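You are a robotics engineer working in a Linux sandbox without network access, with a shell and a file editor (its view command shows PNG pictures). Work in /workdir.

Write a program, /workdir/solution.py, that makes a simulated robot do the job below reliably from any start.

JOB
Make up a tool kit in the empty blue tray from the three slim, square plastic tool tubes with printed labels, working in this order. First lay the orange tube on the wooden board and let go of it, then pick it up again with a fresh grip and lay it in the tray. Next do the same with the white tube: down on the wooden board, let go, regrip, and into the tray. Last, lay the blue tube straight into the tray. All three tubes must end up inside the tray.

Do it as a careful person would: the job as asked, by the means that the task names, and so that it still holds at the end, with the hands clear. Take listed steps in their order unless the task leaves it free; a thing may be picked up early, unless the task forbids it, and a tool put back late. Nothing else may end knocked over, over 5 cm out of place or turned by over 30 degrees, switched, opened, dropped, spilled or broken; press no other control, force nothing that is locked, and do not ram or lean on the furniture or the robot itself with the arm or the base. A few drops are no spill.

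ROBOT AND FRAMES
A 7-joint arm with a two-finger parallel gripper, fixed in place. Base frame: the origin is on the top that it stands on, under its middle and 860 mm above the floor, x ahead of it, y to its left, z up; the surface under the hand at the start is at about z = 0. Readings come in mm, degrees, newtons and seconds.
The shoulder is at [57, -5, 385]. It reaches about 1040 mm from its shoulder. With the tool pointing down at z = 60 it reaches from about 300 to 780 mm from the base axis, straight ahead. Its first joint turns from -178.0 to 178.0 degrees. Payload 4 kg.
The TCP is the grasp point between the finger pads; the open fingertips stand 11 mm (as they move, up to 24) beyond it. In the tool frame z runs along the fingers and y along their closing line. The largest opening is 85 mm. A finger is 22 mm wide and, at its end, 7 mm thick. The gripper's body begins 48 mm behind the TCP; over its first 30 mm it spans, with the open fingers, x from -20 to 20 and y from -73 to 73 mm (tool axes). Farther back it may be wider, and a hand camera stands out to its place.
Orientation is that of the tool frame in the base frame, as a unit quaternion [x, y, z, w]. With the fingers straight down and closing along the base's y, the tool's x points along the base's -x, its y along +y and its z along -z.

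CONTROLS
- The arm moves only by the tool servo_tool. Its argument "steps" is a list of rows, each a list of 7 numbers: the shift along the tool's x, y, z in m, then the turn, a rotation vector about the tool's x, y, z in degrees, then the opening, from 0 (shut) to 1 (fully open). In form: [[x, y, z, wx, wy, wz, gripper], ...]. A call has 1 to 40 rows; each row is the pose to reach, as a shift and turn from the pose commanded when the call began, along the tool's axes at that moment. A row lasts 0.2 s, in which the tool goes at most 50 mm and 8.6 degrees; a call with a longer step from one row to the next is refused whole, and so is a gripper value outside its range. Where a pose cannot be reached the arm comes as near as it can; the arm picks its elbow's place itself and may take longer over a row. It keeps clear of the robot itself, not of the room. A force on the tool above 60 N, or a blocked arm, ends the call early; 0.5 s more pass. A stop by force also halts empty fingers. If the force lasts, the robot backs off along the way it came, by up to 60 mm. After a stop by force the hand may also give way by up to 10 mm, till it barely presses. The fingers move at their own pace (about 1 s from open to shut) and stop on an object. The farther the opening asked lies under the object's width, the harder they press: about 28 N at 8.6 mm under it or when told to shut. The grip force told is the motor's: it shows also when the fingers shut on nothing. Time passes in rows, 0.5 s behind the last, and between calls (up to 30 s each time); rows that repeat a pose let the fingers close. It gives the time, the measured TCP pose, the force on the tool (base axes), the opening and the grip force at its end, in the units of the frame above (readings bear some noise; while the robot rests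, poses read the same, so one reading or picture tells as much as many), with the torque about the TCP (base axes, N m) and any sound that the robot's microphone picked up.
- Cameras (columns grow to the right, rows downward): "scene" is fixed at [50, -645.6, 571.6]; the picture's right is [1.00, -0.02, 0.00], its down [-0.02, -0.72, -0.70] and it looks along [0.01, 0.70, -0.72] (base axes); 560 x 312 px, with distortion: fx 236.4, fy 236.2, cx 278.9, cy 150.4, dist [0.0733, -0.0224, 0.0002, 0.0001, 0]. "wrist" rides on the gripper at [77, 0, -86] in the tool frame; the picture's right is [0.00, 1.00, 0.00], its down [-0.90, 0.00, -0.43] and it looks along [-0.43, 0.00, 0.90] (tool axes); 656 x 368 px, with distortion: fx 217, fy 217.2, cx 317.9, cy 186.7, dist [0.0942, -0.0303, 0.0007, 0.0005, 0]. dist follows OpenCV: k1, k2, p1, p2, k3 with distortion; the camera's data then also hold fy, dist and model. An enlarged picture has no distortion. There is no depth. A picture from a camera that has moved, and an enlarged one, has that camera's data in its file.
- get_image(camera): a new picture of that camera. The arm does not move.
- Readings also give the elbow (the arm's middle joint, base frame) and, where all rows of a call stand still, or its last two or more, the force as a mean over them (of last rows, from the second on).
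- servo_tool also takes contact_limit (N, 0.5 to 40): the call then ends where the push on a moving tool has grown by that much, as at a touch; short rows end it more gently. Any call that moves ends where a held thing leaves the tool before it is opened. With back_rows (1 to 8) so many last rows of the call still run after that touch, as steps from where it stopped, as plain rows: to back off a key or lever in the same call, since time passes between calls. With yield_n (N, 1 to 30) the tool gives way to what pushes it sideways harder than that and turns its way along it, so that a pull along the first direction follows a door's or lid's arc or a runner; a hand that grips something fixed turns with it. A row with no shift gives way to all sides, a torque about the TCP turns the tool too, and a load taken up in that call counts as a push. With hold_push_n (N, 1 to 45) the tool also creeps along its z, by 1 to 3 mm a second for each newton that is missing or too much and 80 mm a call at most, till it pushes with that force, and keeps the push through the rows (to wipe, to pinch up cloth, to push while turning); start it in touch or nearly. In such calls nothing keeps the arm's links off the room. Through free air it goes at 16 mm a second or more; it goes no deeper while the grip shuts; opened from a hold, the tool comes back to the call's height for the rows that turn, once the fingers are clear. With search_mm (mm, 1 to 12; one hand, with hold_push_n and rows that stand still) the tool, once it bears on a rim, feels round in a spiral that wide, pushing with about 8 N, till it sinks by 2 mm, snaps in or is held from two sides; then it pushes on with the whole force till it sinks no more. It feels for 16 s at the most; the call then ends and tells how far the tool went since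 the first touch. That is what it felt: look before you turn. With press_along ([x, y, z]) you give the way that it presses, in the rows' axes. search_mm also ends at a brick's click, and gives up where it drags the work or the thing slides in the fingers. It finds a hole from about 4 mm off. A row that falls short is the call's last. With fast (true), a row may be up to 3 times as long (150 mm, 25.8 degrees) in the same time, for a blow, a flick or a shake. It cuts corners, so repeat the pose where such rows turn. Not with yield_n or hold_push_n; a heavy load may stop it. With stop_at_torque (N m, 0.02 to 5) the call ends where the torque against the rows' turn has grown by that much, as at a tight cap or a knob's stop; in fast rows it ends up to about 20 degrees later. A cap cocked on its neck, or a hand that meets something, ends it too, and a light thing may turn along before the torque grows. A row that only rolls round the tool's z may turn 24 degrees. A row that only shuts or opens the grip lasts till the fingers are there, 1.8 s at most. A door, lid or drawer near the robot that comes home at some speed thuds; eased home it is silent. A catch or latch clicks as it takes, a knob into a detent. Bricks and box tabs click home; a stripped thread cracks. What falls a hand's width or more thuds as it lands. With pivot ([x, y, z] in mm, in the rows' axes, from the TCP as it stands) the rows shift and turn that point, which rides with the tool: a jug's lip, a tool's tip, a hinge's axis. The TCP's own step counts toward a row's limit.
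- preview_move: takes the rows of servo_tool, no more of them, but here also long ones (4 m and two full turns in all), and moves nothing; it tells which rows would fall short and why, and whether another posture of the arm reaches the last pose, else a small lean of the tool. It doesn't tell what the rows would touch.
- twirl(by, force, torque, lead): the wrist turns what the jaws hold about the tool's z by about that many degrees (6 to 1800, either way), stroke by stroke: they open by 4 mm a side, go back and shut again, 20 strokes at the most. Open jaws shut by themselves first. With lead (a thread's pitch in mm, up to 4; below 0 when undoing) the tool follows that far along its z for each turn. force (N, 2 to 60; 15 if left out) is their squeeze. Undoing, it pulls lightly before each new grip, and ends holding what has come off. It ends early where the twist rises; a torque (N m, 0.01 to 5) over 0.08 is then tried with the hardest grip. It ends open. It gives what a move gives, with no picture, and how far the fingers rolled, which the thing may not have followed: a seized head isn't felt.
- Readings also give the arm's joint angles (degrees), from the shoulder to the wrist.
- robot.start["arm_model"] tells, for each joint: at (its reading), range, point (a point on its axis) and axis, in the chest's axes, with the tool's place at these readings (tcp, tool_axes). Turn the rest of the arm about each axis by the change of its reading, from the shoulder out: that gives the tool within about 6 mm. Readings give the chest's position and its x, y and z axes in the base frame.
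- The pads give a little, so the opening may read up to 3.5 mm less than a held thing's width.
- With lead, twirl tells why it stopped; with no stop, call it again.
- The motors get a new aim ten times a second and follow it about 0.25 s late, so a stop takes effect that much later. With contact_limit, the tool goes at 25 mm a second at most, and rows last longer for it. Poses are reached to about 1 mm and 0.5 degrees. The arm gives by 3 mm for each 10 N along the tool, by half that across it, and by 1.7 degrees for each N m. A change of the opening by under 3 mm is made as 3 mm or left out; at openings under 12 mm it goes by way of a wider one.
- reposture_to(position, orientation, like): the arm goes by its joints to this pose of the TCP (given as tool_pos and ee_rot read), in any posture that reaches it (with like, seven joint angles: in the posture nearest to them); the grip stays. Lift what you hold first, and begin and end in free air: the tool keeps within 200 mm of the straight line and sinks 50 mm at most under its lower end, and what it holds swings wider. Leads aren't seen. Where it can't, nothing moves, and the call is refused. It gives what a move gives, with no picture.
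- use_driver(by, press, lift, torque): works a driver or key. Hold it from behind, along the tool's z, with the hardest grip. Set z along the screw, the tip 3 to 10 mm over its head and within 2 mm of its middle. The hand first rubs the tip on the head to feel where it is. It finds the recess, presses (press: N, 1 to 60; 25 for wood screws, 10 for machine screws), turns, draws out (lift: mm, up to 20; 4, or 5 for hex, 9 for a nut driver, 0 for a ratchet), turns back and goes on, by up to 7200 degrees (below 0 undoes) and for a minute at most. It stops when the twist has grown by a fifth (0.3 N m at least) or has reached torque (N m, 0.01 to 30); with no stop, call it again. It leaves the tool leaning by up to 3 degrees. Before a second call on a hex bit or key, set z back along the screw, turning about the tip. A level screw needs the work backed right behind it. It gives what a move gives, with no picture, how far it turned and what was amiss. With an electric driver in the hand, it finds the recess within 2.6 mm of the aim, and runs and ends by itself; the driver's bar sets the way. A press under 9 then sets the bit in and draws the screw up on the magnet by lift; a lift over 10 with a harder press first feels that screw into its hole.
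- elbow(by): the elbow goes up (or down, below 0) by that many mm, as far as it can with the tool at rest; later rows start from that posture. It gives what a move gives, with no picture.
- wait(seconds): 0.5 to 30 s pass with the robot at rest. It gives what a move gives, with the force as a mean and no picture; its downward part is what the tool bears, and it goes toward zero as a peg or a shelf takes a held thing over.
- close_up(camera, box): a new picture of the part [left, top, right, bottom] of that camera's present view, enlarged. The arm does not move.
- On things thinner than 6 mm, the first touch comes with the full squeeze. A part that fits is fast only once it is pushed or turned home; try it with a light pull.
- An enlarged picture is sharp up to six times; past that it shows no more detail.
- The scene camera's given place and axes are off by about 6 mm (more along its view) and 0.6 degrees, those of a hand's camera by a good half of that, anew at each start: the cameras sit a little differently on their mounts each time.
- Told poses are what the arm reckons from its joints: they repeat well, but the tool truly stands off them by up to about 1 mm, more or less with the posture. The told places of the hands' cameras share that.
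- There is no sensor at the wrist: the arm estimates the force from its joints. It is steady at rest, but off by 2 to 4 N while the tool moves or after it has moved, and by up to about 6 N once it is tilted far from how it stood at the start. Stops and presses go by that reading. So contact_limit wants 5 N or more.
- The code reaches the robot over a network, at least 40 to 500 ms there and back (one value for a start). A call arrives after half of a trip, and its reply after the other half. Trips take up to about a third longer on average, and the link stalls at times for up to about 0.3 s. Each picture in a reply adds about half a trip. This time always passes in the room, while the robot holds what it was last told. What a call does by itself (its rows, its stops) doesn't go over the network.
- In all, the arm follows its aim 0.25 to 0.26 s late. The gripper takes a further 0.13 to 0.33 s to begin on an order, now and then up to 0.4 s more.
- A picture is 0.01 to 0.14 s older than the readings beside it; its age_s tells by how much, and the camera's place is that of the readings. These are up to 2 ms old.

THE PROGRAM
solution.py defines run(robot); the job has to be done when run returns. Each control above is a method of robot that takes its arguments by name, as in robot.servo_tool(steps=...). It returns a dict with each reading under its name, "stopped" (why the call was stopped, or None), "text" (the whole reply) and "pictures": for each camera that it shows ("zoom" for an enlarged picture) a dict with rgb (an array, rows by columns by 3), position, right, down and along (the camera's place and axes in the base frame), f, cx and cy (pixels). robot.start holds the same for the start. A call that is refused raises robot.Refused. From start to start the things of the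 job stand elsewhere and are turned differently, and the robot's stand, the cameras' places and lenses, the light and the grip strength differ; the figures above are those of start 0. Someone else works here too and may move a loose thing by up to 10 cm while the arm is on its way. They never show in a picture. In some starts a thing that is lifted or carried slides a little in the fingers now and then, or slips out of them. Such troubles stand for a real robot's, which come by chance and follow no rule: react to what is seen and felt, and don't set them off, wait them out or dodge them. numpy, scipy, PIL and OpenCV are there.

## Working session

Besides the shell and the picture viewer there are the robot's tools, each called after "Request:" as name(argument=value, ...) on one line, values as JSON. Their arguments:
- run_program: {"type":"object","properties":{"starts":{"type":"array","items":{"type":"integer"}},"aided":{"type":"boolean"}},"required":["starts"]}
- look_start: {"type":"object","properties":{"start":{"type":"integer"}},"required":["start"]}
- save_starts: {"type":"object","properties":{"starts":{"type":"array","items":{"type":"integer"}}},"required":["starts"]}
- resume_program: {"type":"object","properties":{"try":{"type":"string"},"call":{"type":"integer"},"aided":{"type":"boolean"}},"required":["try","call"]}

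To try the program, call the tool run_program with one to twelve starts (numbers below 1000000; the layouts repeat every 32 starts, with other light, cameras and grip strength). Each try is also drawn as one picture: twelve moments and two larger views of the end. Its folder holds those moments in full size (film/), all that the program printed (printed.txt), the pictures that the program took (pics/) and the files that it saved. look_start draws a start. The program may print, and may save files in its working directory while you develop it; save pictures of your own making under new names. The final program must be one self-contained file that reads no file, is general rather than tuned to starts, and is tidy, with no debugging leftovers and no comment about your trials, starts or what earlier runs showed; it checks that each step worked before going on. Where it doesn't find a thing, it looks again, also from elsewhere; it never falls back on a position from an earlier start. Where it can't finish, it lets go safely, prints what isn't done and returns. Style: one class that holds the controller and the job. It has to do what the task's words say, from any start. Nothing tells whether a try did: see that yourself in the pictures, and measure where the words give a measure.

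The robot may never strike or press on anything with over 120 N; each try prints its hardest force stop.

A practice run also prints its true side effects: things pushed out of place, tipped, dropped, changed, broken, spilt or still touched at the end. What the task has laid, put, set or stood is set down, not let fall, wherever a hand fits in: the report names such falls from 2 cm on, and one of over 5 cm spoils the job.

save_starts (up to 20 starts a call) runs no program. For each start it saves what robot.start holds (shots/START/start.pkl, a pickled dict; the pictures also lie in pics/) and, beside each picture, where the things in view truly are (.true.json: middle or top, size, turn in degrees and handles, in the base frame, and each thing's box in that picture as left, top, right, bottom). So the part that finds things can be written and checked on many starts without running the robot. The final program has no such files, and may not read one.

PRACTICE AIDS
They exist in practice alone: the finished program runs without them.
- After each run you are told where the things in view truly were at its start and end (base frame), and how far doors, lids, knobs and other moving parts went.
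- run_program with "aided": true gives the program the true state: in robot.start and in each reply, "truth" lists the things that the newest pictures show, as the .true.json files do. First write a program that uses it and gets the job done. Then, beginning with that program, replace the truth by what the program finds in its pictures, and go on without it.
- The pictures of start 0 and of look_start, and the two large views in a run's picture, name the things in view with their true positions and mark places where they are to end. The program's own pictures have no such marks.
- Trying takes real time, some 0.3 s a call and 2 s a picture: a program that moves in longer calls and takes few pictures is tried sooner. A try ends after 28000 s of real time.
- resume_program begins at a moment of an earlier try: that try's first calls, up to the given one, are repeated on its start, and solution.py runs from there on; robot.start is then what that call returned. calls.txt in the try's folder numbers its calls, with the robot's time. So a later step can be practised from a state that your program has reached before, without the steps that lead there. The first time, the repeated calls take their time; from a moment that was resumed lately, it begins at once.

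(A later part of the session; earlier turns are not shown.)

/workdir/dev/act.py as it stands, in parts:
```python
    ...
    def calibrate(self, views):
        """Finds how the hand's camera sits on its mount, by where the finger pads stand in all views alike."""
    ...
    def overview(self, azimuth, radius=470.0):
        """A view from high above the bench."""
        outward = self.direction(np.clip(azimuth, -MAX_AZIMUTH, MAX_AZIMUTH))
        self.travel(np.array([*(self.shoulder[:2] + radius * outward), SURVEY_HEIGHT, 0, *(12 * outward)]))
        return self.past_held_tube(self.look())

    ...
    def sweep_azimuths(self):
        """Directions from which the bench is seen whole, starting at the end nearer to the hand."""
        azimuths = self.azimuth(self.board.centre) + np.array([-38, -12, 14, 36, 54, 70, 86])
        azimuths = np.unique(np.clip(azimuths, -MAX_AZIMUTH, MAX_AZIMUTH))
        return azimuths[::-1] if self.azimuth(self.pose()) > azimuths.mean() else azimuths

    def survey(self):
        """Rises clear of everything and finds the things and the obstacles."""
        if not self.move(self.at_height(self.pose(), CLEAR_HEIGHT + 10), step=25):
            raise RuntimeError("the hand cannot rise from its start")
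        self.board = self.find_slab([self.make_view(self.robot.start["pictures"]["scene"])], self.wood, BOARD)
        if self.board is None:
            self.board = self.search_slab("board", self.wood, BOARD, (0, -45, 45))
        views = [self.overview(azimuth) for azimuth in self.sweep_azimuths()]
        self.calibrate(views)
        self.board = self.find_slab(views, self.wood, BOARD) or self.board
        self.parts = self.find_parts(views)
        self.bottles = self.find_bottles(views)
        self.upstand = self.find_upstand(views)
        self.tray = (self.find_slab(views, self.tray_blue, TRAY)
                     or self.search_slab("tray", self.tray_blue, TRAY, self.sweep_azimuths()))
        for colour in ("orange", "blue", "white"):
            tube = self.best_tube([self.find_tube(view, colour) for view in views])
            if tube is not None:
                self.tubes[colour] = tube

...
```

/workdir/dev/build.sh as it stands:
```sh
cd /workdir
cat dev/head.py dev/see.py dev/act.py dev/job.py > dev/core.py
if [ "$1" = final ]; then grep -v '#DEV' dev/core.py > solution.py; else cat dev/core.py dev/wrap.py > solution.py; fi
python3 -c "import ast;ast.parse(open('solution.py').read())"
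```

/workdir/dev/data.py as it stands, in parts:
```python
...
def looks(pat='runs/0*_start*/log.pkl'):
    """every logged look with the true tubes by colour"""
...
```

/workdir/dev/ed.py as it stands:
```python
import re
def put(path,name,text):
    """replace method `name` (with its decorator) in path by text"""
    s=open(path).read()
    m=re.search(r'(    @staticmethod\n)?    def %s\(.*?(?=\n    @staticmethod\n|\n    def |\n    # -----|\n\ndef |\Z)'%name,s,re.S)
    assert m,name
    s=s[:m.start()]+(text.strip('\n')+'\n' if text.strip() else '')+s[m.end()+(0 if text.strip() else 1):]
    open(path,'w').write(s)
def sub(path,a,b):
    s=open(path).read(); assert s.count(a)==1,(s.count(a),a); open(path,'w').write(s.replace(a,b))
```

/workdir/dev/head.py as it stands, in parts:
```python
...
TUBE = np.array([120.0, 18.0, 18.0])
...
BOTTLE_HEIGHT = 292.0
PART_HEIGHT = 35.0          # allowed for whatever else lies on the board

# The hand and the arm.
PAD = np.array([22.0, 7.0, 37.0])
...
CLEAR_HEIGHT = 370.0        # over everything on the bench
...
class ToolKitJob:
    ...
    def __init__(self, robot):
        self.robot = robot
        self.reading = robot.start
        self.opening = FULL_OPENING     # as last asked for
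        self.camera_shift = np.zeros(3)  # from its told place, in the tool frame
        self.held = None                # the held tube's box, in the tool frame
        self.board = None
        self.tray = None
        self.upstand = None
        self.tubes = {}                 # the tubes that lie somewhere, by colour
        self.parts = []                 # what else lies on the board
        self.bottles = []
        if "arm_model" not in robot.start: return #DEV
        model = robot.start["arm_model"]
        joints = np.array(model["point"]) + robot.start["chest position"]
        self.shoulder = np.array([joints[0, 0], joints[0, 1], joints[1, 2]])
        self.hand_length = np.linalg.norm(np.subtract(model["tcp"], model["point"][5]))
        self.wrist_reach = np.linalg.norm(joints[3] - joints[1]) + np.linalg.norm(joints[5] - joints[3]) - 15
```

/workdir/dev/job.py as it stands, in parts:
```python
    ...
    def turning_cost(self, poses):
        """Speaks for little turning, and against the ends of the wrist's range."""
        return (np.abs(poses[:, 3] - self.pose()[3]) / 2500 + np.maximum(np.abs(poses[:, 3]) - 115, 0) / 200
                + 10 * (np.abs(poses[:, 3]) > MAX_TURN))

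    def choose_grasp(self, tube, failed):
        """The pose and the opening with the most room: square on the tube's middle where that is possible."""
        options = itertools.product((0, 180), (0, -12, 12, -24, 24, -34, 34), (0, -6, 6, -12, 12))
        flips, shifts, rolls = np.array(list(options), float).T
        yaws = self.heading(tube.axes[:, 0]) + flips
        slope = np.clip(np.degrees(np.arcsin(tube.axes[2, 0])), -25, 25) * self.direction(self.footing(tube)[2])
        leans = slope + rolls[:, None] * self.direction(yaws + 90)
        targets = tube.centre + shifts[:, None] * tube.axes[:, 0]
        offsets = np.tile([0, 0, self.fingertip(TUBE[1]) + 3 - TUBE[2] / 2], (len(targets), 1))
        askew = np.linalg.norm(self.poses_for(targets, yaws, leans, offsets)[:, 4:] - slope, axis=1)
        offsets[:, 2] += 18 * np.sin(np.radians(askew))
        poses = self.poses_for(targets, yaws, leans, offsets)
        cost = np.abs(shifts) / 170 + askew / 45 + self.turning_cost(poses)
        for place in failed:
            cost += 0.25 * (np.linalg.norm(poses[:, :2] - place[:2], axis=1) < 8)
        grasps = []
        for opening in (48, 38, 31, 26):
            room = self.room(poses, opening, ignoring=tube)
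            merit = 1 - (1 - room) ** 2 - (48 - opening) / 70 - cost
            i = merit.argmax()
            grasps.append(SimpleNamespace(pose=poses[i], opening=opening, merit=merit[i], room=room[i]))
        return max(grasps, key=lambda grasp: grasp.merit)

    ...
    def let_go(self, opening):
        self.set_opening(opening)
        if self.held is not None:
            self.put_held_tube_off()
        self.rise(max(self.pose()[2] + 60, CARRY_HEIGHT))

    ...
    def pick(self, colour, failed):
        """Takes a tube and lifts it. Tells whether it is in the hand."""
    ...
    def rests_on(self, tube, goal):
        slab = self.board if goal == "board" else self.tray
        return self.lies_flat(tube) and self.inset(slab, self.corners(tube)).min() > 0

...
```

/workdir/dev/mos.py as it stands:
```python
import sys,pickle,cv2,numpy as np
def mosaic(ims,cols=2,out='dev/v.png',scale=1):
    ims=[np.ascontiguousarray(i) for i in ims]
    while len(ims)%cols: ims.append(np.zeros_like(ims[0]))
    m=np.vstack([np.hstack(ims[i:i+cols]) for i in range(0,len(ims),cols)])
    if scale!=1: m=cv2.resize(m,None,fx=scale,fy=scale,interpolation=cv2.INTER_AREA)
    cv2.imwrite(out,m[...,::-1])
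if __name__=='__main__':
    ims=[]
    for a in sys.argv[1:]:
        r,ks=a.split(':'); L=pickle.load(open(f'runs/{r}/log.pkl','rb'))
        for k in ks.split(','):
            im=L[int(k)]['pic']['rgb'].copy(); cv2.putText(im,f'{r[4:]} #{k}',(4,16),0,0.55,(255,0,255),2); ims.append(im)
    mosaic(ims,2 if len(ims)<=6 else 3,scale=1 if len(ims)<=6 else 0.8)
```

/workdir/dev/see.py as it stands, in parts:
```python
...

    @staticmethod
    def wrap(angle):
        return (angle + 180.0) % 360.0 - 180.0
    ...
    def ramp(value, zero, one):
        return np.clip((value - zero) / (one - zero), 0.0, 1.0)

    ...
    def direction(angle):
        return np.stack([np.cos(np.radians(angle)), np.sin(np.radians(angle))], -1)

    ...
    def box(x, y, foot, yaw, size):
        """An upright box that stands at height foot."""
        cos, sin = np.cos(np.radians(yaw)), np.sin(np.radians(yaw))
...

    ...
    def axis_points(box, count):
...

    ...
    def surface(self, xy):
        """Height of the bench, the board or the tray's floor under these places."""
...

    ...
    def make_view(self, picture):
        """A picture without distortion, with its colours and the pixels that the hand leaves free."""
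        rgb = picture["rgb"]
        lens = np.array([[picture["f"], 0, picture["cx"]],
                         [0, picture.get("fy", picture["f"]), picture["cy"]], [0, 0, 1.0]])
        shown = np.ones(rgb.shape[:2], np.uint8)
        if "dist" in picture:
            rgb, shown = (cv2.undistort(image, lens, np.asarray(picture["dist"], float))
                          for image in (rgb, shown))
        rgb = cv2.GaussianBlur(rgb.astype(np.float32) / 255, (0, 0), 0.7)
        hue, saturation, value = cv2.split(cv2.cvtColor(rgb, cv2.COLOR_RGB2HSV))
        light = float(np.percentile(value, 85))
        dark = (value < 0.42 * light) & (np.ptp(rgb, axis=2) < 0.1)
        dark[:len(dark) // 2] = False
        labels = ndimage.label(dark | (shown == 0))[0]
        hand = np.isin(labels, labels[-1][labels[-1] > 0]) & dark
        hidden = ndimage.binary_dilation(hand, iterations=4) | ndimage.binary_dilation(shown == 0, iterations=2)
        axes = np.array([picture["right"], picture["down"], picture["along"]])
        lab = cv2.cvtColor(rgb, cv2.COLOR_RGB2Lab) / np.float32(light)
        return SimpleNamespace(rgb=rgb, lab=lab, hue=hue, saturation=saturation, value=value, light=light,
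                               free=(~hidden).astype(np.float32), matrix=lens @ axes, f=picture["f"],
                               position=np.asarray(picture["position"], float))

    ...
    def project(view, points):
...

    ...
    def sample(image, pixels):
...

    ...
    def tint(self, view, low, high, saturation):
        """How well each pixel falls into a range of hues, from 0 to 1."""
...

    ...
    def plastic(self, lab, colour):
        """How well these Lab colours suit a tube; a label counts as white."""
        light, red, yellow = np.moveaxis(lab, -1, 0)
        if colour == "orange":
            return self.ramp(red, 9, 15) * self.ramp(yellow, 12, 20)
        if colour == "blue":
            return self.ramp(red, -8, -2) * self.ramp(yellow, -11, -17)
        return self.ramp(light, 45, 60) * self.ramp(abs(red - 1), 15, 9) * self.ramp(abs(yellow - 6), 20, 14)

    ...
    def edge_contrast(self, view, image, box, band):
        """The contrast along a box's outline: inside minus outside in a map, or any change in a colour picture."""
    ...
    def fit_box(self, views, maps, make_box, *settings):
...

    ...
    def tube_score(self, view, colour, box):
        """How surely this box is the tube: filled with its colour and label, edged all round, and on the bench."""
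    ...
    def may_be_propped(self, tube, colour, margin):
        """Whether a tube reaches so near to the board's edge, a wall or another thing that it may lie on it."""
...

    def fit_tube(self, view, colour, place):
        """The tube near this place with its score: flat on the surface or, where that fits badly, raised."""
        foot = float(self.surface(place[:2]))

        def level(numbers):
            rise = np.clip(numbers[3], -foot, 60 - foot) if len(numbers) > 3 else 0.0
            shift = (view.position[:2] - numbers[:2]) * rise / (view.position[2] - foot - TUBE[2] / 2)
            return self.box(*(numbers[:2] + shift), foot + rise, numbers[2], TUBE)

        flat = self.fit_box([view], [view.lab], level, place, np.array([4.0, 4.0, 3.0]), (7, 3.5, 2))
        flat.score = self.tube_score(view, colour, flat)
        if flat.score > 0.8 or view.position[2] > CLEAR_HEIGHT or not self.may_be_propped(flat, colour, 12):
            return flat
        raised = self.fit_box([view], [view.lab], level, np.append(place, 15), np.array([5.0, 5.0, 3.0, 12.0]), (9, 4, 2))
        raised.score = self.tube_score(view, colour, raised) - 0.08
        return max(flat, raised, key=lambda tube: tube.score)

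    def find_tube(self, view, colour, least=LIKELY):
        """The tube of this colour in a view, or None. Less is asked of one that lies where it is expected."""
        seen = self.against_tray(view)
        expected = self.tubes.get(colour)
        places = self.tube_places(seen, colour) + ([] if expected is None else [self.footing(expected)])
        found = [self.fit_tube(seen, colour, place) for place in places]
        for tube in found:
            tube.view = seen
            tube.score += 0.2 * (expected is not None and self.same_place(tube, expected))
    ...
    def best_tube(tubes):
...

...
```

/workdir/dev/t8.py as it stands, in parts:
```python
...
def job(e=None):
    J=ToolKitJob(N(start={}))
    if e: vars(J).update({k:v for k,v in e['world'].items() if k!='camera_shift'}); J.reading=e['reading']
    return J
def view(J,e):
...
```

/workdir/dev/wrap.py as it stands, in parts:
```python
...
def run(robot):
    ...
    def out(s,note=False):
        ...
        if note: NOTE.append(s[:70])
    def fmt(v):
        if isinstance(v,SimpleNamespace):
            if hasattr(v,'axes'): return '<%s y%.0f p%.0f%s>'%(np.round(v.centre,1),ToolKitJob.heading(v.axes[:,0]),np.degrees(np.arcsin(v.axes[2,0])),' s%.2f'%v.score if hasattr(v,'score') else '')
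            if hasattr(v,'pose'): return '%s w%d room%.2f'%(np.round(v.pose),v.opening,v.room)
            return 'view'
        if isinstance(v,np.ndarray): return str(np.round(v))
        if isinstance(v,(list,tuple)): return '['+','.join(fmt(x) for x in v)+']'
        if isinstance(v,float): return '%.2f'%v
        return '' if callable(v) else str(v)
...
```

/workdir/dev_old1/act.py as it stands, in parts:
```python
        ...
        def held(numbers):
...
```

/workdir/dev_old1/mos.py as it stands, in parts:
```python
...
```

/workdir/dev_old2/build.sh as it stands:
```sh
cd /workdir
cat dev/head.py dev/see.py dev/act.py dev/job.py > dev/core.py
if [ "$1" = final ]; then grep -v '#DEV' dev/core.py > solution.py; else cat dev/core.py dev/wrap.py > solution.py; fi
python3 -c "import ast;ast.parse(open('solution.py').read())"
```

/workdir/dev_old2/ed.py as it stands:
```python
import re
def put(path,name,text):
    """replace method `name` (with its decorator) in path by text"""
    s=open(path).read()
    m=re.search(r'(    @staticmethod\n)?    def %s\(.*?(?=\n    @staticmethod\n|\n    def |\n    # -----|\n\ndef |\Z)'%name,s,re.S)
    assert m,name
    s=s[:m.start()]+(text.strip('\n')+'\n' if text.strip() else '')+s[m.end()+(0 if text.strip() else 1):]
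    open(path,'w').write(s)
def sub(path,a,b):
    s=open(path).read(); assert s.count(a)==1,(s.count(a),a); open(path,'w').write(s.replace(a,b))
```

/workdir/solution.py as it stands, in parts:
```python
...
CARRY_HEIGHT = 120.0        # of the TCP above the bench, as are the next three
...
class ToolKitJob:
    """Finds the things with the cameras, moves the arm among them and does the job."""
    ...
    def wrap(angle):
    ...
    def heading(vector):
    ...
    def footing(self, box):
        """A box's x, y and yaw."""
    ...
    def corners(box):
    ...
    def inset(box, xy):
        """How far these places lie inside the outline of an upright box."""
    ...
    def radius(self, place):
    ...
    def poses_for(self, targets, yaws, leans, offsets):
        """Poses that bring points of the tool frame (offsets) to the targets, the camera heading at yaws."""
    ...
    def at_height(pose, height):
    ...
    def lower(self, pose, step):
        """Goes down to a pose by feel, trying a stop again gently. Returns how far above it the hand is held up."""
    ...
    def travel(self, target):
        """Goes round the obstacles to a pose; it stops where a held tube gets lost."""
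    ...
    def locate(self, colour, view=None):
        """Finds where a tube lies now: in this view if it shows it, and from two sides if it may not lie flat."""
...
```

```bash
cd /workdir && cat > /tmp/e.py <<'E'
import sys; sys.path.insert(0,'dev')
from ed import *
A='dev/act.py'; S='dev/see.py'; H='dev/head.py'
sub(H,'''PART_HEIGHT = 35.0          # allowed for whatever else lies on the board
''','''PART_HEIGHT = 35.0          # allowed for whatever else lies on the board
BENCH_GREEN = np.array([0.52, 1.0, 0.83])       # red, green and blue in white light
''')
sub(H,'''        self.held = None   ''','''        self.gains = np.ones(3)         # that take the colour cast out of the pictures
        self.held = None   ''')
sub(S,'''        rgb = cv2.GaussianBlur(rgb.astype(np.float32) / 255, (0, 0), 0.7)
''','''        rgb = cv2.GaussianBlur(np.float32(np.minimum(rgb * self.gains / 255, 1)), (0, 0), 0.7)
''')
sub(S,'''    @staticmethod
    def altered(''','''    def balance_colours(self, view):
        """Sets the gains by the bench's green; only part of the way, as its sheen changes it too."""
        bench = view.rgb[(self.tint(view, 125, 185, 0.25) > 0.9) & (view.value < 0.96)]
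        if len(bench) > 1000:
            self.gains = np.sqrt(BENCH_GREEN / np.median(bench / bench[:, 1:2], axis=0))

    @staticmethod
    def altered(''')
sub(S,'self.ramp(abs(yellow - 6), 20, 14)','self.ramp(abs(yellow - 4), 20, 14)')
sub(A,'''        views = [self.overview(azimuth) for azimuth in self.sweep_azimuths()]
''','''        self.balance_colours(self.make_view(self.robot.start["pictures"]["wrist"]))
        views = [self.overview(azimuth) for azimuth in self.sweep_azimuths()]
''')
sub('dev/t8.py',"if k!='camera_shift'}","if k not in('camera_shift','gains')}")
E
python3 /tmp/e.py; sh dev/build.sh; cat > dev/t9.py <<'E'
import sys,os; sys.path.insert(0,'dev')
from t8 import *
import multiprocessing as mp,time,json
cv2.setNumThreads(1)
CAST=os.environ.get('CAST'); BAL=os.environ.get('BAL','1')=='1'
def one(f):
    es=list(data.looks(f)); J=job(); R=[]
    if not es: return R
    rng=np.random.default_rng(len(f)+sum(map(ord,f))); g=np.exp(rng.uniform(-1,1,3)*float(CAST or 0))
    for e in es: e['pic']=dict(e['pic'],rgb=np.uint8(np.clip(e['pic']['rgb']*g,0,255)))
    if BAL: J.balance_colours(J.make_view(dict(es[0]['pic'],rgb=np.uint8(np.clip(cv2.imread(f[:-7]+'pics/000_wrist.png')[...,::-1]*g,0,255)))))
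    V=[view(J,e) for e in es if e['by']==['survey','overview']]; J.calibrate(V); sh=J.camera_shift; gains=J.gains
    w=[e['world'] for e in es if e['world']['tray'] is not None]
    for n,e in enumerate(es):
        if e['world']['held'] is not None or not w: continue
        if e['reading']['tool_pos'][2]>300 and os.environ.get('FAR','1')=='0': continue
        if e['world']['tray'] is None: e['world']=dict(w[0])
        J=job(e); J.camera_shift=sh; J.gains=gains; v=view(J,e)
        for c in('orange','white','blue'):
            t=e['tubes'].get(c); J.tubes={k:b for k,b in e['world']['tubes'].items() if k!=c}
            t0=time.time(); J.find_tube(v,c); t0=time.time()-t0
            vis=False; p=e['last'][c]
            if t:
                b=J.box(*p[:2],p[2]-9,t['yaw'],TUBE); b.size=TUBE+[8,6,0]
                px=J.project(v,b.centre+np.array([[x,y,.3] for x in np.linspace(-.5,.5,9) for y in(-.5,.5)])*b.size@b.axes.T)
                vis=J.sample(v.free,px).min()>0.9 and np.linalg.norm((p-v.position)[:2])<0.9*v.position[2]+20 and p[2]<45 and abs(p[2]-9-J.surface(p[:2]))<4
            D=[(b.score,getattr(b,'dbg',None),b.centre) for b in J.dbg]
            tr=[d for d in D if np.linalg.norm(d[2][:2]-p[:2])<10]; fa=[d for d in D if np.linalg.norm(d[2][:2]-p[:2])>=10]
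            R.append(dict(id=e['id'],c=c,vis=vis,near=v.position[2]<330,true=max(tr,key=lambda x:x[0],default=(-1,None,p)),false=max(fa,key=lambda x:x[0],default=(0,None,None)),p=p,t=t0))
    return R
if __name__=='__main__':
    import glob
    fs=sorted(sum([glob.glob(f'runs/{a}/log.pkl') for a in sys.argv[1:] or['00[89]_*','010_start6*']],[]))
    R=sum(mp.Pool(2).map(one,fs,1),[]); pickle.dump(R,open('dev/t9.pkl','wb'))
    np.set_printoptions(precision=2)
    print('time',np.mean([r['t'] for r in R]))
    for near in(True,False):
      for c in('orange','white','blue'):
        r=[x for x in R if x['c']==c and x['near']==near]; tr=np.array([x['true'][0] for x in r if x['vis']]); fa=np.array([x['false'][0] for x in r])
        if len(tr): print('near' if near else 'far',c,len(tr),'true',np.percentile(tr,[0,5,15,50]),'false',np.percentile(fa,[90,98,100]))
    for x in sorted([x for x in R if x['vis'] and x['near']],key=lambda x:x['true'][0])[:9]+sorted([x for x in R if x['vis'] and not x['near'] and x['p'][2]<10],key=lambda x:x['true'][0])[:4]: print('T',x['id'],x['c'],'%.2f'%x['true'][0],np.array(x['true'][1]) if x['true'][1] else '',x['p'])
    for x in sorted([x for x in R if x['false'][0]>max(0,x['true'][0])],key=lambda x:-x['false'][0])[:9]: print('F',x['id'],x['c'],'%.2f'%x['false'][0],np.array(x['false'][1]),x['false'][2].round(),x['p'],'%.2f'%x['true'][0])
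E
time python3 dev/t9.py
```

```text
time 0.22578547501729596
near orange 82 true [0.61 0.67 0.75 0.91] false [0.41 0.58 0.73]
near white 74 true [-1.    0.7   0.76  0.89] false [0.28 0.45 0.74]
near blue 34 true [0.6  0.71 0.79 0.96] false [0.36 0.66 0.88]
far orange 139 true [-1.   -1.    0.45  0.88] false [0.37 0.46 0.61]
far white 91 true [-1.    0.65  0.7   0.79] false [0.31 0.36 0.44]
far blue 106 true [-1.    0.11  0.65  0.91] false [0.43 0.59 0.77]
T 009_53:16 white -1.00  [ 327. -276.    9.]
T 009_36:23 white 0.00  [586. 359.  13.]
T 010_66:27 blue 0.60 [0.42 0.89 0.54 0.93 0.89 0.8  1.   0.  ] [611. 444.  13.]
T 009_32:11 orange 0.61 [0.47 1.   0.78 0.8  0.72 0.51 1.   0.  ] [349.  42.  39.]
T 009_38:27 blue 0.61 [0.42 0.89 0.96 0.53 0.93 0.94 1.   0.  ] [595. 355.  13.]
T 009_34:11 orange 0.63 [0.48 0.98 0.54 0.88 0.87 0.68 1.   0.  ] [354. -70.  39.]
T 009_32:9 orange 0.63 [0.47 1.   0.83 0.86 0.77 0.52 1.   0.  ] [349.  42.  39.]
T 009_32:18 white 0.64 [1.   1.   0.54 0.84 0.79 0.77 1.   0.  ] [349.  41.  39.]
T 009_37:11 orange 0.65 [0.52 1.   0.58 0.85 0.84 0.67 1.   0.  ] [400. -18.  39.]
T 008_7:7 orange -1.00  [478. 404.   9.]
T 009_33:5 orange -1.00  [441. 325.   9.]
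T 009_33:6 orange -1.00  [441. 325.   9.]
T 009_38:5 orange -1.00  [463. 368.   9.]
F 008_9:23 blue 0.88 [0.49 0.95 0.95 0.91 0.93 0.94 1.   0.  ] [643. 398.  13.] [638. 388.  13.] 0.85
F 008_7:19 blue 0.75 [0.61 1.   0.76 0.79 0.96 0.7  1.   0.  ] [630. 496.  13.] [ 499. -165.    9.] -1.00
F 008_7:29 blue 0.67 [0.67 1.   0.62 0.72 0.79 0.77 1.   0.  ] [615. 330.  13.] [626. 325.  13.] -1.00
F 008_7:5 blue 0.60 [0.76 0.86 0.78 0.87 0.96 0.65 1.   0.1 ] [638. 496.  13.] [ 499. -165.    9.] -1.00
F 009_55:30 blue 0.59 [0.32 0.84 0.71 0.83 0.64 0.84 1.   0.  ] [559. 469.  13.] [562. 456.  13.] -1.00
F 008_9:29 blue 0.57 [0.36 0.74 0.97 0.89 0.78 0.71 1.   0.02] [640. 401.  13.] [638. 388.  13.] -1.00
F 010_69:28 blue 0.53 [0.68 0.93 0.76 0.45 0.72 0.85 1.   0.  ] [ 552. -224.    9.] [ 555. -239.    9.] -1.00
F 009_32:5 orange 0.50 [0.35 0.89 0.44 0.84 0.79 0.66 1.   0.  ] [387. 263.   9.] [376. 267.   9.] -1.00
F 009_34:24 blue 0.50 [0.5  0.95 0.41 0.98 0.93 0.4  1.   0.05] [577. 277.   9.] [596. 368.  13.] -1.00
real	2m30.816s
user	4m37.624s
sys	0m5.063s
```

```bash
cd /workdir && python3 dev/mos.py 009_start53:16 008_start9:23 008_start7:19 010_start69:22 && python3 - <<'E'
import pickle,numpy as np
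R=pickle.load(open('/workdir/dev/t9.pkl','rb'))
for x in R:
    if x['id'].startswith('010_69') and x['c']=='white' and x['near']: print(x['id'],x['vis'],round(x['true'][0],2))
for x in sorted([x for x in R if x['near']],key=lambda x:-x['false'][0])[:14]: print(x['id'],x['c'],round(x['false'][0],2),x['false'][2].round(),x['p'],round(x['true'][0],2))
E
```

```text
010_69:7 False -1
010_69:10 False -1
010_69:11 False -1
010_69:14 False -1
010_69:15 True 0.91
010_69:18 True 0.81
010_69:19 True 0.85
010_69:22 True 0.97
010_69:23 True 0.98
010_69:24 True 0.96
008_9:23 blue 0.88 [643. 398.  13.] [638. 388.  13.] 0.85
010_69:18 blue 0.83 [ 551. -226.    9.] [ 555. -239.    9.] 0.94
008_7:19 blue 0.75 [630. 496.  13.] [ 499. -165.    9.] -1
008_7:19 white 0.74 [636. 438.  34.] [639. 422.  13.] 0.97
008_7:13 orange 0.73 [685. 315.  34.] [682. 333.  13.] 0.97
010_69:19 blue 0.68 [ 549. -220.    9.] [ 555. -239.    9.] 0.96
009_44:25 white 0.66 [671. 407.  38.] [657. 393.  13.] 0.98
009_42:13 orange 0.66 [102. 699.  41.] [118. 678.  13.] 1.0
008_7:22 blue 0.66 [629. 313.  13.] [626. 325.  13.] 0.79
009_38:15 orange 0.62 [702. 359.  45.] [681. 353.  13.] 0.95
008_3:10 orange 0.62 [557. -26.  41.] [530. -29.   9.] 0.98
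009_44:28 blue 0.61 [669. 272.  32.] [673. 283.  13.] 0.91
009_53:23 blue 0.61 [ 678. -303.    9.] [ 670. -296.    9.] 0.97
009_42:23 blue 0.6 [134. 723.  34.] [155. 708.  13.] 0.92
```

View /workdir/dev/v.png

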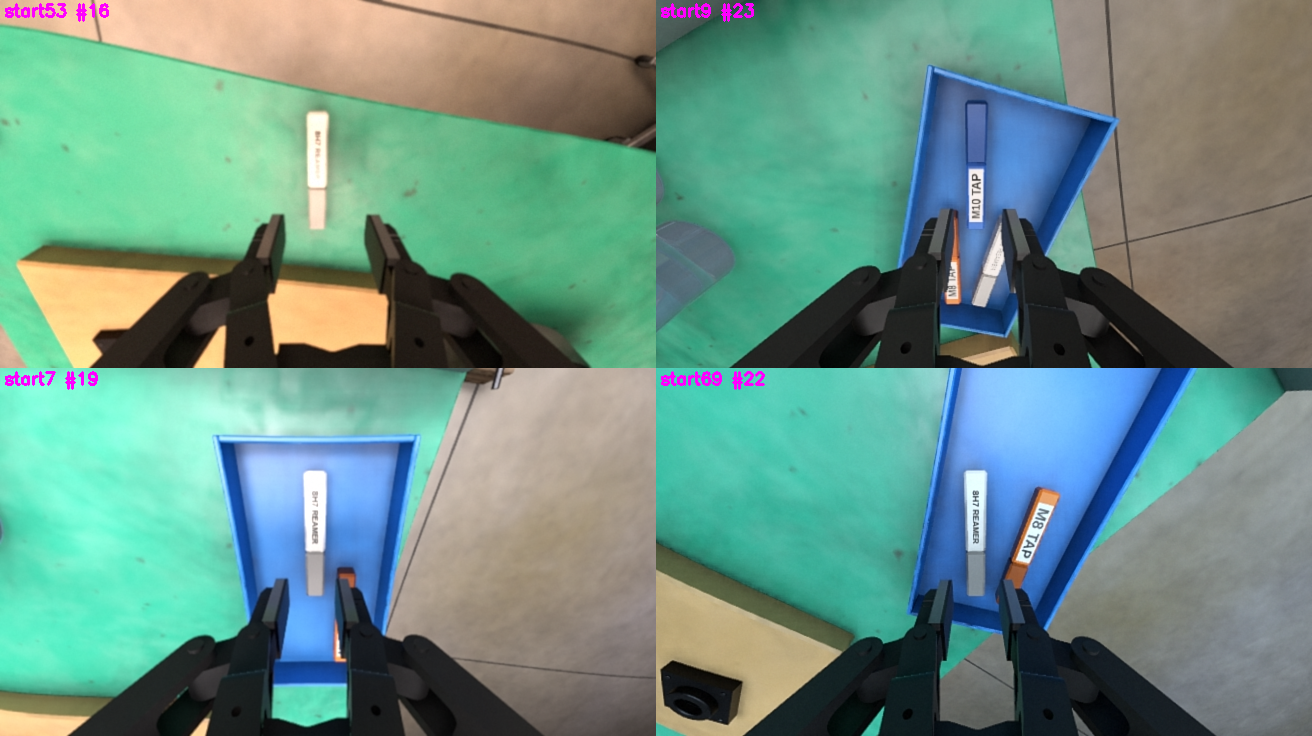

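```bash
cd /workdir && cat > /tmp/d.py <<'E'
import sys; sys.path.insert(0,'dev')
from t8 import *
e=[e for e in data.looks('runs/009_start53/log.pkl') if e['id'].endswith(':16')][0]
for bal in(0,1):
    J=job(e)
    if bal: J.balance_colours(J.make_view(dict(e['pic'],rgb=cv2.imread('runs/009_start53/pics/000_wrist.png')[...,::-1])))
    v=view(J,e); t=e['tubes']['white']; print(J.gains.round(2).tolist(),v.light,t['centre'],J.tubes.keys())
    b=J.box(*t['centre'][:2],0,t['yaw'],TUBE); px=J.project(v,J.axis_points(b,9)[1:-1]+[0,0,8]); print(J.sample(v.lab,px).round().tolist())
    J.tubes.pop('white',0); J.find_tube(v,'white'); print([(b.centre.round(),round(b.score,2)) for b in J.dbg])
E
python3 /tmp/d.py
```

```text
[1.0, 1.0, 1.0] 0.8967500925064087 [327.0, -276.0, 9.0] dict_keys(['blue', 'orange', 'white'])
[[111.0, -4.0, 11.0], [111.0, -2.0, 7.0], [111.0, -0.0, 1.0], [111.0, -0.0, 0.0], [102.0, 5.0, 18.0], [105.0, 2.0, 18.0], [103.0, 6.0, 17.0]]
[(array([ 320., -265.,    9.]), np.float64(0.28)), (array([ 325., -291.,    9.]), np.float64(0.36)), (array([ 316., -241.,    9.]), np.float64(0.24)), (array([ 322., -275.,    9.]), np.float64(0.86))]
[0.93, 1.0, 1.05] 0.8888524174690247 [327.0, -276.0, 9.0] dict_keys(['blue', 'orange'])
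[[111.0, -8.0, 2.0], [111.0, -7.0, -2.0], [111.0, -6.0, -3.0], [111.0, -7.0, -3.0], [102.0, -0.0, 9.0], [105.0, -3.0, 9.0], [102.0, -0.0, 9.0]]
[(array([ 322., -275.,    9.]), np.float64(0.84)), (array([ 506., -360.,    9.]), np.float64(0.11)), (array([ 481., -360.,    9.]), np.float64(0.14)), (array([ 316., -241.,    9.]), np.float64(0.23))]
```

```bash
cd /workdir && cat > /tmp/d.py <<'E'
import sys; sys.path.insert(0,'dev')
from t8 import *
import glob
for f in sorted(glob.glob('runs/009_start*/log.pkl')+glob.glob('runs/010_start6*/log.pkl')):
  es=list(data.looks(f)); out=[]
  for bal in(0,1):
    J=job()
    if bal: J.balance_colours(J.make_view(dict(es[0]['pic'],rgb=cv2.imread(f[:-7]+'pics/000_wrist.png')[...,::-1])))
    V=[view(J,e) for e in es if e['by']==['survey','overview']]; J.calibrate(V); out.append(J.camera_shift)
  print(f,*out)
E
python3 /tmp/d.py; python3 - <<'E'
import pickle,numpy as np
R=pickle.load(open('/workdir/dev/t9.pkl','rb'))
for x in R:
    if x['id']=='009_53:16': print(x)
E
```

```text
runs/009_start32/log.pkl [ 0.4 -2.6 -0.1] [ 0.4 -2.6 -0.1]
runs/009_start33/log.pkl [ 2.7 -2.9 -0.7] [ 2.5 -2.9 -0.5]
runs/009_start34/log.pkl [-5.2 -1.4  4.9] [-5.2 -1.4  4.8]
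runs/009_start36/log.pkl [-2.6 -1.6 -0.5] [-2.5 -1.5 -0.5]
runs/009_start37/log.pkl [ 2.8 -3.   1.9] [ 2.7 -3.   2. ]
runs/009_start38/log.pkl [-4.3  2.5  0.6] [-4.3  2.4  0.6]
runs/009_start40/log.pkl [1.3 0.9 0.5] [1.2 0.9 0.6]
runs/009_start42/log.pkl [-0.4  3.3 -0.3] [-0.5  3.3 -0.2]
runs/009_start44/log.pkl [ 3.2 -1.2  2. ] [ 3.2 -1.2  2. ]
runs/009_start48/log.pkl [-2.8  0.6  1.5] [-2.8  0.6  1.5]
runs/009_start53/log.pkl [ 0.1 -4.8 -0.5] [ 0.2 -4.8 -0.6]
runs/009_start55/log.pkl [ 2.1 -1.3 -4.1] [ 2.2 -1.3 -4.1]
runs/010_start66/log.pkl [-0. -0.  0.] [ 0. -0.  0.]
runs/010_start69/log.pkl [ 0. -0.  0.] [-0. -0.  0.]
{'id': '009_53:16', 'c': 'orange', 'vis': np.False_, 'near': np.True_, 'true': (-1, None, array([612., 273.,  13.])), 'false': (0, None, None), 'p': array([612., 273.,  13.]), 't': 0.03499484062194824}
{'id': '009_53:16', 'c': 'white', 'vis': np.True_, 'near': np.True_, 'true': (-1, None, array([ 327., -276.,    9.])), 'false': (np.float64(0.2782279192014592), (np.float32(0.94606197), np.float32(0.94736844), np.float32(0.29606396), np.float32(0.06027176), np.float32(0.8885112), np.float32(0.86354625), np.float64(1.0), np.float32(0.0)), array([ 324.8464546 , -264.40446293,    9.        ])), 'p': array([ 327., -276.,    9.]), 't': 0.13005852699279785}
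{'id': '009_53:16', 'c': 'blue', 'vis': np.False_, 'near': np.True_, 'true': (-1, None, array([ 670., -296.,    9.])), 'false': (0, None, None), 'p': array([ 670., -296.,    9.]), 't': 0.03583884239196777}
```

```bash
cd /workdir && cat > /tmp/e.py <<'E'
import sys; sys.path.insert(0,'dev')
from ed import *
S='dev/see.py'
sub(S,'position=np.asarray(picture["position"], float))','position=np.array(picture["position"], float))')
put(S,'fit_tube','''
    def fit_tube(self, view, colour, place):
        """The tube near this place with its score: flat on the surface or, where that fits badly, raised."""
        foot = float(self.surface(place[:2]))

        def level(numbers):
            rise = np.clip(numbers[3], -foot, 60 - foot) if len(numbers) > 3 else 0.0
            shift = (view.position[:2] - numbers[:2]) * rise / (view.position[2] - foot - TUBE[2] / 2)
            return self.box(*(numbers[:2] + shift), foot + rise, numbers[2], TUBE)

        def fit(start, steps):
            along = np.append(self.direction(start[2]), np.zeros(len(start) - 2))
            start = max((start + shift * along for shift in range(-15, 16, 3)),
                        key=lambda numbers: self.edge_contrast(view, view.lab, level(numbers), 5).total)
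            tube = self.fit_box([view], [view.lab], level, start, np.array(steps, float), (7, 3.5, 2))
            tube.score = self.tube_score(view, colour, tube)
            return tube

        flat = fit(place, (4, 4, 3))
        if flat.score > 0.8 or view.position[2] > CLEAR_HEIGHT or not self.may_be_propped(flat, colour, 12):
            return flat
        raised = fit(np.append(place, 15), (5, 5, 3, 12))
        raised.score -= 0.08
        return self.best_tube([flat, raised])
''')
E
python3 /tmp/e.py; sh dev/build.sh; time FAR=0 CAST=0.06 python3 dev/t9.py
```

```text
time 0.19222652167081833
near orange 82 true [0.6  0.68 0.75 0.91] false [0.34 0.61 0.66]
near white 73 true [0.   0.7  0.77 0.88] false [0.31 0.5  0.74]
near blue 34 true [-1.    0.6   0.74  0.96] false [0.38 0.73 0.9 ]
T 009_32:23 blue -1.00  [653. 477.  13.]
T 009_36:23 white 0.00  [586. 359.  13.]
T 008_7:22 blue 0.59 [0.42 0.79 0.93 0.99 0.83 0.82 1.   0.02] [626. 325.  13.]
T 009_32:11 orange 0.60 [0.45 0.99 0.79 0.79 0.7  0.52 1.   0.  ] [349.  42.  39.]
T 010_66:27 blue 0.61 [0.39 0.89 0.55 0.97 0.89 0.83 1.   0.  ] [611. 444.  13.]
T 009_38:27 blue 0.63 [0.34 0.79 0.95 0.91 0.89 0.89 1.   0.  ] [595. 355.  13.]
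T 009_53:9 orange 0.64 [0.42 0.92 0.73 0.83 0.63 0.86 1.   0.  ] [403. -13.  39.]
T 009_37:11 orange 0.64 [0.49 0.98 0.58 0.86 0.84 0.66 1.   0.  ] [400. -18.  39.]
T 009_32:18 white 0.66 [1.   1.   0.57 0.84 0.79 0.77 1.   0.  ] [349.  41.  39.]
F 009_36:23 blue 0.90 [0.47 1.   0.88 0.92 0.89 0.95 1.   0.  ] [567. 359.  13.] [581. 358.  31.] 0.00
F 008_7:19 blue 0.79 [0.67 1.   0.76 0.8  0.95 0.78 1.   0.  ] [630. 497.  13.] [ 499. -165.    9.] -1.00
F 009_32:23 blue 0.78 [0.47 0.95 0.79 0.79 0.89 0.96 1.   0.  ] [644. 485.  13.] [653. 477.  13.] -1.00
F 008_7:22 blue 0.72 [0.47 0.95 0.95 0.66 0.89 0.92 1.   0.  ] [629. 314.  13.] [626. 325.  13.] 0.59
F 009_32:23 orange 0.60 [0.33 0.92 0.89 0.73 0.61 0.6  1.   0.  ] [764. 555.   9.] [599. 470.  13.] -1.00
F 009_48:26 orange 0.46 [0.34 0.68 0.94 0.99 0.74 0.77 1.   0.04] [619. 331.  15.] [630. 321.  13.] 0.00
F 008_9:18 orange 0.45 [0.33 0.63 0.97 0.67 0.76 0.75 1.   0.04] [590. 292.  13.] [577. 297.  13.] 0.00
F 009_33:7 blue 0.43 [0.4  0.85 0.33 0.98 0.44 0.97 1.   0.  ] [563. 367.  13.] [ 590. -157.    9.] -1.00
F 010_69:14 white 0.43 [0.73 0.89 0.33 0.76 0.99 0.46 1.   0.  ] [738. 434.   9.] [ 413. -339.    9.] -1.00
real	1m7.181s
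user	2m5.797s
sys	0m1.247s
```

```bash
cd /workdir && cat > /tmp/e.py <<'E'
import sys; sys.path.insert(0,'dev')
from ed import *
J='dev/job.py'
sub(J,'self.inset(slab, self.corners(tube)).min() > 0','self.inset(slab, self.corners(tube)).min() > -8')
sub(J,'''        options = itertools.product((0, 180), (0, -12, 12, -24, 24, -34, 34), (0, -6, 6, -12, 12))
        flips, shifts, rolls = np.array(list(options), float).T
''','''        options = itertools.product((0, 180), (0, -12, 12, -24, 24, -34, 34), range(-24, 25, 6), (0, -12, 12))
        flips, shifts, rolls, tilts = np.array(list(options), float).T
''')
sub(J,'leans = slope + rolls[:, None] * self.direction(yaws + 90)','leans = slope + rolls[:, None] * self.direction(yaws + 90) + tilts[:, None] * self.direction(yaws)')
E
python3 /tmp/e.py; cat > dev/scen.py <<'E'


def _put(self,colour,xy,yaw,top):
    """lays the held tube level at xy with its underside at most 2 mm over top, and forgets it"""
    best=None
    for flip in(0,180):
        pitch=np.degrees(np.arcsin(self.held.axes[2,0]))
        p=self.poses_for(np.array([[*xy,top+9+1.5]]),np.array([yaw+flip]),pitch*self.direction(np.array([yaw+flip])),self.held.centre[None])
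        c=self.turning_cost(p)[0]
        if best is None or c<best[0]: best=(c,p[0])
    p=best[1]; self.travel(self.at_height(p,max(CARRY_HEIGHT,p[2]+30)))
    if self.held is not None: self.lower(p,8)
    self.let_go(26); self.rise(150)
    b=self.tubes[colour]; b.centre=b.centre+[15,-12,0]
def _scenario(self):
    rng=np.random.default_rng(int(self.reading['time']*1000)); B=self.board; T=self.tray
    yb=self.footing(B)[2]; yt=self.footing(T)[2]
    def side(box,k,other):  # outward normal of the box's side (axis k) that faces other
        n=box.axes[:2,k]; return n*np.sign((other-box.centre[:2])@n)
    far=self.tubes['white'].centre[:2]
    nb=side(B,1,far); ab=B.axes[:2,0]; nt=side(T,1,B.centre[:2])
    S={}
    S['edge']=lambda:(B.centre[:2]+nb*(135+22)+ab*rng.uniform(0,80),yb+90+rng.uniform(-30,30),30)
    S['rim_out']=lambda:(T.centre[:2]+nt*(70+22),yt+90+rng.uniform(-25,25),35)
    S['rim_in']=lambda:(T.centre[:2]+nt*(70-25),yt+90+rng.uniform(-35,35),35)
    def part(k):
        P=sorted(self.parts,key=lambda p:self.radius(p.centre))[k]; d=side(B,0,2*B.centre[:2]-P.centre[:2])
        a=self.heading(d)+rng.uniform(-50,50); return (P.centre[:2]+self.direction(a)*58,a,62 if k==0 else 54)
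    S['flange']=lambda:part(0)
    S['cover']=lambda:part(-1)
    S['tube']=lambda:(self.tubes['blue'].centre[:2]+side(self.tubes['blue'],1,B.centre[:2])*25,self.footing(self.tubes['blue'])[2]+90+rng.uniform(-30,30),18)
    S['beside']=lambda:(B.centre[:2]+nb*(135+9+4)+ab*rng.uniform(-40,80),yb,30)
    S['wall']=lambda:(T.centre[:2]+nt*(70-4-9-4),yt,35)
    S['outwall']=lambda:(T.centre[:2]+nt*(70+9+4),yt,35)
    S['pair']=lambda:(self.tubes['blue'].centre[:2]+side(self.tubes['blue'],1,B.centre[:2])*21,self.footing(self.tubes['blue'])[2],18)
    c='orange'; res=[]
    for name in SCEN+[None]:
        failed=[]
        for k in range(5):
            if self.pick(c,failed): break
            self.locate(c)
        else: print('RESULT',res,'FAILED'); raise RuntimeError('scenario')
        res.append(k)
        if name is None: break
        res.append(name); self.note('=========== '+name); _put(self,c,*S[name]()); self.locate(c)
    print('RESULT',*res); raise RuntimeError('scenario over')
E
cat >> dev/build.sh <<'E'
if [ "$1" = scen ]; then shift; cat dev/scen.py >> solution.py; echo "SCEN='$*'.split()" >> solution.py; fi
E
python3 - <<'E'
import sys; sys.path.insert(0,'/workdir/dev')
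from ed import *
sub('/workdir/dev/wrap.py',"    def fmt(v):","    ToolKitJob.note=staticmethod(out)\n    def fmt(v):")
E
sh dev/build.sh scen edge rim_out rim_in flange cover tube
```

```text
(no output)
```

Request:
run_program(starts=[66,40,69], aided=true)

```text
start 66: the program ran to its end; ended at 347 s after 178 calls; force stops 0; side effects: none; picture: runs/011_start66/film.png
truly, at the start (base frame, mm): tool tube middle [371.0, 365.0, 9.0], turned -97.0 degrees; wooden board top [350.0, -59.0, 30.0], turned 0.0 degrees; blue parts tray top [581.0, 404.0, 4.0], turned 174.0 degrees; tool tube middle [303.0, -288.0, 9.0], turned -33.0 degrees; tool tube middle [582.0, -296.0, 9.0], turned 13.0 degrees; anodised end cover middle [460.0, -59.0, 41.0], turned 12.0 degrees; wooden board middle [350.0, -59.0, 15.0], turned 3.0 degrees; steel flange middle [250.0, -29.0, 46.0], turned 0.0 degrees
truly, at the end (base frame, mm): tool tube middle [578.0, -271.0, 23.0], turned 75.0 degrees; wooden board top [350.0, -59.0, 30.0], turned 0.0 degrees; blue parts tray top [581.0, 404.0, 4.0], turned 173.0 degrees; tool tube middle [303.0, -288.0, 9.0], turned -33.0 degrees; tool tube middle [583.0, -298.0, 9.0], turned 13.0 degrees; anodised end cover middle [460.0, -59.0, 41.0], turned 12.0 degrees; wooden board middle [350.0, -59.0, 15.0], turned 3.0 degrees; steel flange middle [250.0, -29.0, 46.0], turned 0.0 degrees
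truly, parts that move: spray bottle trigger turns from 0 (shut) to 20 (open) degrees: -0 at the start, -0 to -0 on the way, -0 at the end; workbench end cabinet second drawer slides from 0 (shut) to 410 (open) mm: 0 at the start, 0 to 0 on the way, 0 at the end; workbench end cabinet third drawer slides from 0 (shut) to 410 (open) mm: 0 at the start, 0 to 0 on the way, 0 at the end
RESULT 0 edge 0 rim_out 0 rim_in 0 flange 0 cover 0 tube 0
Stopped, because scenario over. Not done: laying the orange tube on the board, laying the orange tube on the tray, laying the white tube on the board, laying the white tube on the tray, laying the blue tube on the tray.
  65.7 >> search_tube [orange] |  119.1 >> search_tube [orange] |  151.9 >> search_tube [orange] |  201.8 >> search_tube [orange] |  245.5 >> search_tube [orange] |  290.2 >> search_tube [orange] | ..7 |  304.3 >> search_tube [orange]

start 40: the program ran to its end; ended at 356 s after 181 calls; force stops 0; side effects: none; picture: runs/011_start40/film.png
truly, at the start (base frame, mm): tool tube middle [202.0, 431.0, 9.0], turned -135.0 degrees; wooden board top [321.0, 245.0, 30.0], turned 45.0 degrees; blue parts tray top [127.0, 726.0, 4.0], turned 124.0 degrees; tool tube middle [417.0, 74.0, 9.0], turned -126.0 degrees; tool tube middle [583.0, 332.0, 9.0], turned -46.0 degrees; anodised end cover middle [399.0, 322.0, 41.0], turned 57.0 degrees; wooden board middle [321.0, 245.0, 15.0], turned 48.0 degrees; steel flange middle [229.0, 195.0, 46.0], turned 45.0 degrees
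truly, at the end (base frame, mm): tool tube middle [592.0, 343.0, 26.0], turned 44.0 degrees; wooden board top [321.0, 245.0, 30.0], turned 45.0 degrees; blue parts tray top [127.0, 726.0, 4.0], turned 124.0 degrees; tool tube middle [417.0, 74.0, 9.0], turned -126.0 degrees; tool tube middle [582.0, 332.0, 9.0], turned -46.0 degrees; anodised end cover middle [399.0, 322.0, 41.0], turned 57.0 degrees; wooden board middle [321.0, 245.0, 15.0], turned 48.0 degrees; steel flange middle [229.0, 195.0, 46.0], turned 45.0 degrees
RESULT 0 edge 0 rim_out 0 rim_in 0 flange 0 cover 0 tube 0
Stopped, because scenario over. Not done: laying the orange tube on the board, laying the orange tube on the tray, laying the white tube on the board, laying the white tube on the tray, laying the blue tube on the tray.
  65.6 >> search_tube [orange] |  117.0 >> search_tube [orange] |  169.6 >> search_tube [orange] |  218.3 >> search_tube [orange] |  258.9 >> search_tube [orange] |  303.7 >> search_tube [orange] | ..6

start 69: the program ran to its end; ended at 371 s after 205 calls; force stops 0; side effects: none; picture: runs/011_start69/film.png
truly, at the start (base frame, mm): tool tube middle [430.0, 239.0, 9.0], turned 6.0 degrees; wooden board top [400.0, -11.0, 30.0], turned 0.0 degrees; blue parts tray top [631.0, 375.0, 4.0], turned -155.0 degrees; tool tube middle [413.0, -339.0, 9.0], turned -174.0 degrees; tool tube middle [555.0, -239.0, 9.0], turned 110.0 degrees; water bottle middle [320.0, 400.0, 144.0], turned 50.0 degrees; lid middle [230.0, 380.0, 284.0], turned 0.0 degrees; water bottle middle [230.0, 380.0, 144.0], turned 0.0 degrees; lid middle [325.0, 495.0, 284.0], turned 150.0 degrees; water bottle middle [325.0, 495.0, 144.0], turned 150.0 degrees; lid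 middle [230.0, 475.0, 284.0], turned 100.0 degrees; water bottle middle [230.0, 475.0, 144.0], turned 100.0 degrees; steel flange middle [300.0, 19.0, 46.0], turned 0.0 degrees; wooden board middle [400.0, -11.0, 15.0], turned 3.0 degrees; anodised end cover middle [510.0, -11.0, 41.0], turned 12.0 degrees; parts tray middle [631.0, 375.0, 18.0], turned -155.0 degrees
truly, at the end (base frame, mm): tool tube middle [478.0, -109.0, 39.0], turned 11.0 degrees; wooden board top [400.0, -11.0, 30.0], turned 0.0 degrees; blue parts tray top [633.0, 376.0, 4.0], turned -155.0 degrees; tool tube middle [413.0, -339.0, 9.0], turned -174.0 degrees; tool tube middle [555.0, -239.0, 9.0], turned 110.0 degrees; anodised end cover middle [510.0, -11.0, 41.0], turned 12.0 degrees; wooden board middle [400.0, -11.0, 15.0], turned 3.0 degrees; steel flange middle [300.0, 19.0, 46.0], turned 0.0 degrees; workbench end cabinet top drawer middle [430.0, -91.0, -162.0], slid to 0.0 (shut 0.0, open 410.0); workbench end cabinet second drawer middle [430.0, -91.0, -222.0], slid to 0.0 (shut 0.0, open 410.0)
truly, parts that move: spray bottle trigger turns from 0 (shut) to 20 (open) degrees: -0 at the start, -0 to -0 on the way, -0 at the end; workbench end cabinet top drawer slides from 0 (shut) to 410 (open) mm: 0 at the start, 0 to 0 on the way, 0 at the end; workbench end cabinet second drawer slides from 0 (shut) to 410 (open) mm: 0 at the start, 0 to 0 on the way, 0 at the end; workbench end cabinet third drawer slides from 0 (shut) to 410 (open) mm: 0 at the start, 0 to 0 on the way, 0 at the end
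RESULT 0 edge 0 rim_out 1 rim_in 0 flange 0 cover 0 tube 0
Stopped, because scenario over. Not done: laying the orange tube on the board, laying the orange tube on the tray, laying the white tube on the board, laying the white tube on the tray, laying the blue tube on the tray.
  67.0 >> search_tube [orange] |  118.7 >> search_tube [orange] | SLIP 153 |  152.6 >> search_tube [orange] |  203.4 >> search_tube [orange] |  245.8 >> search_tube [orange] | ..9 |  341.5 >> search_tube [orange]
```

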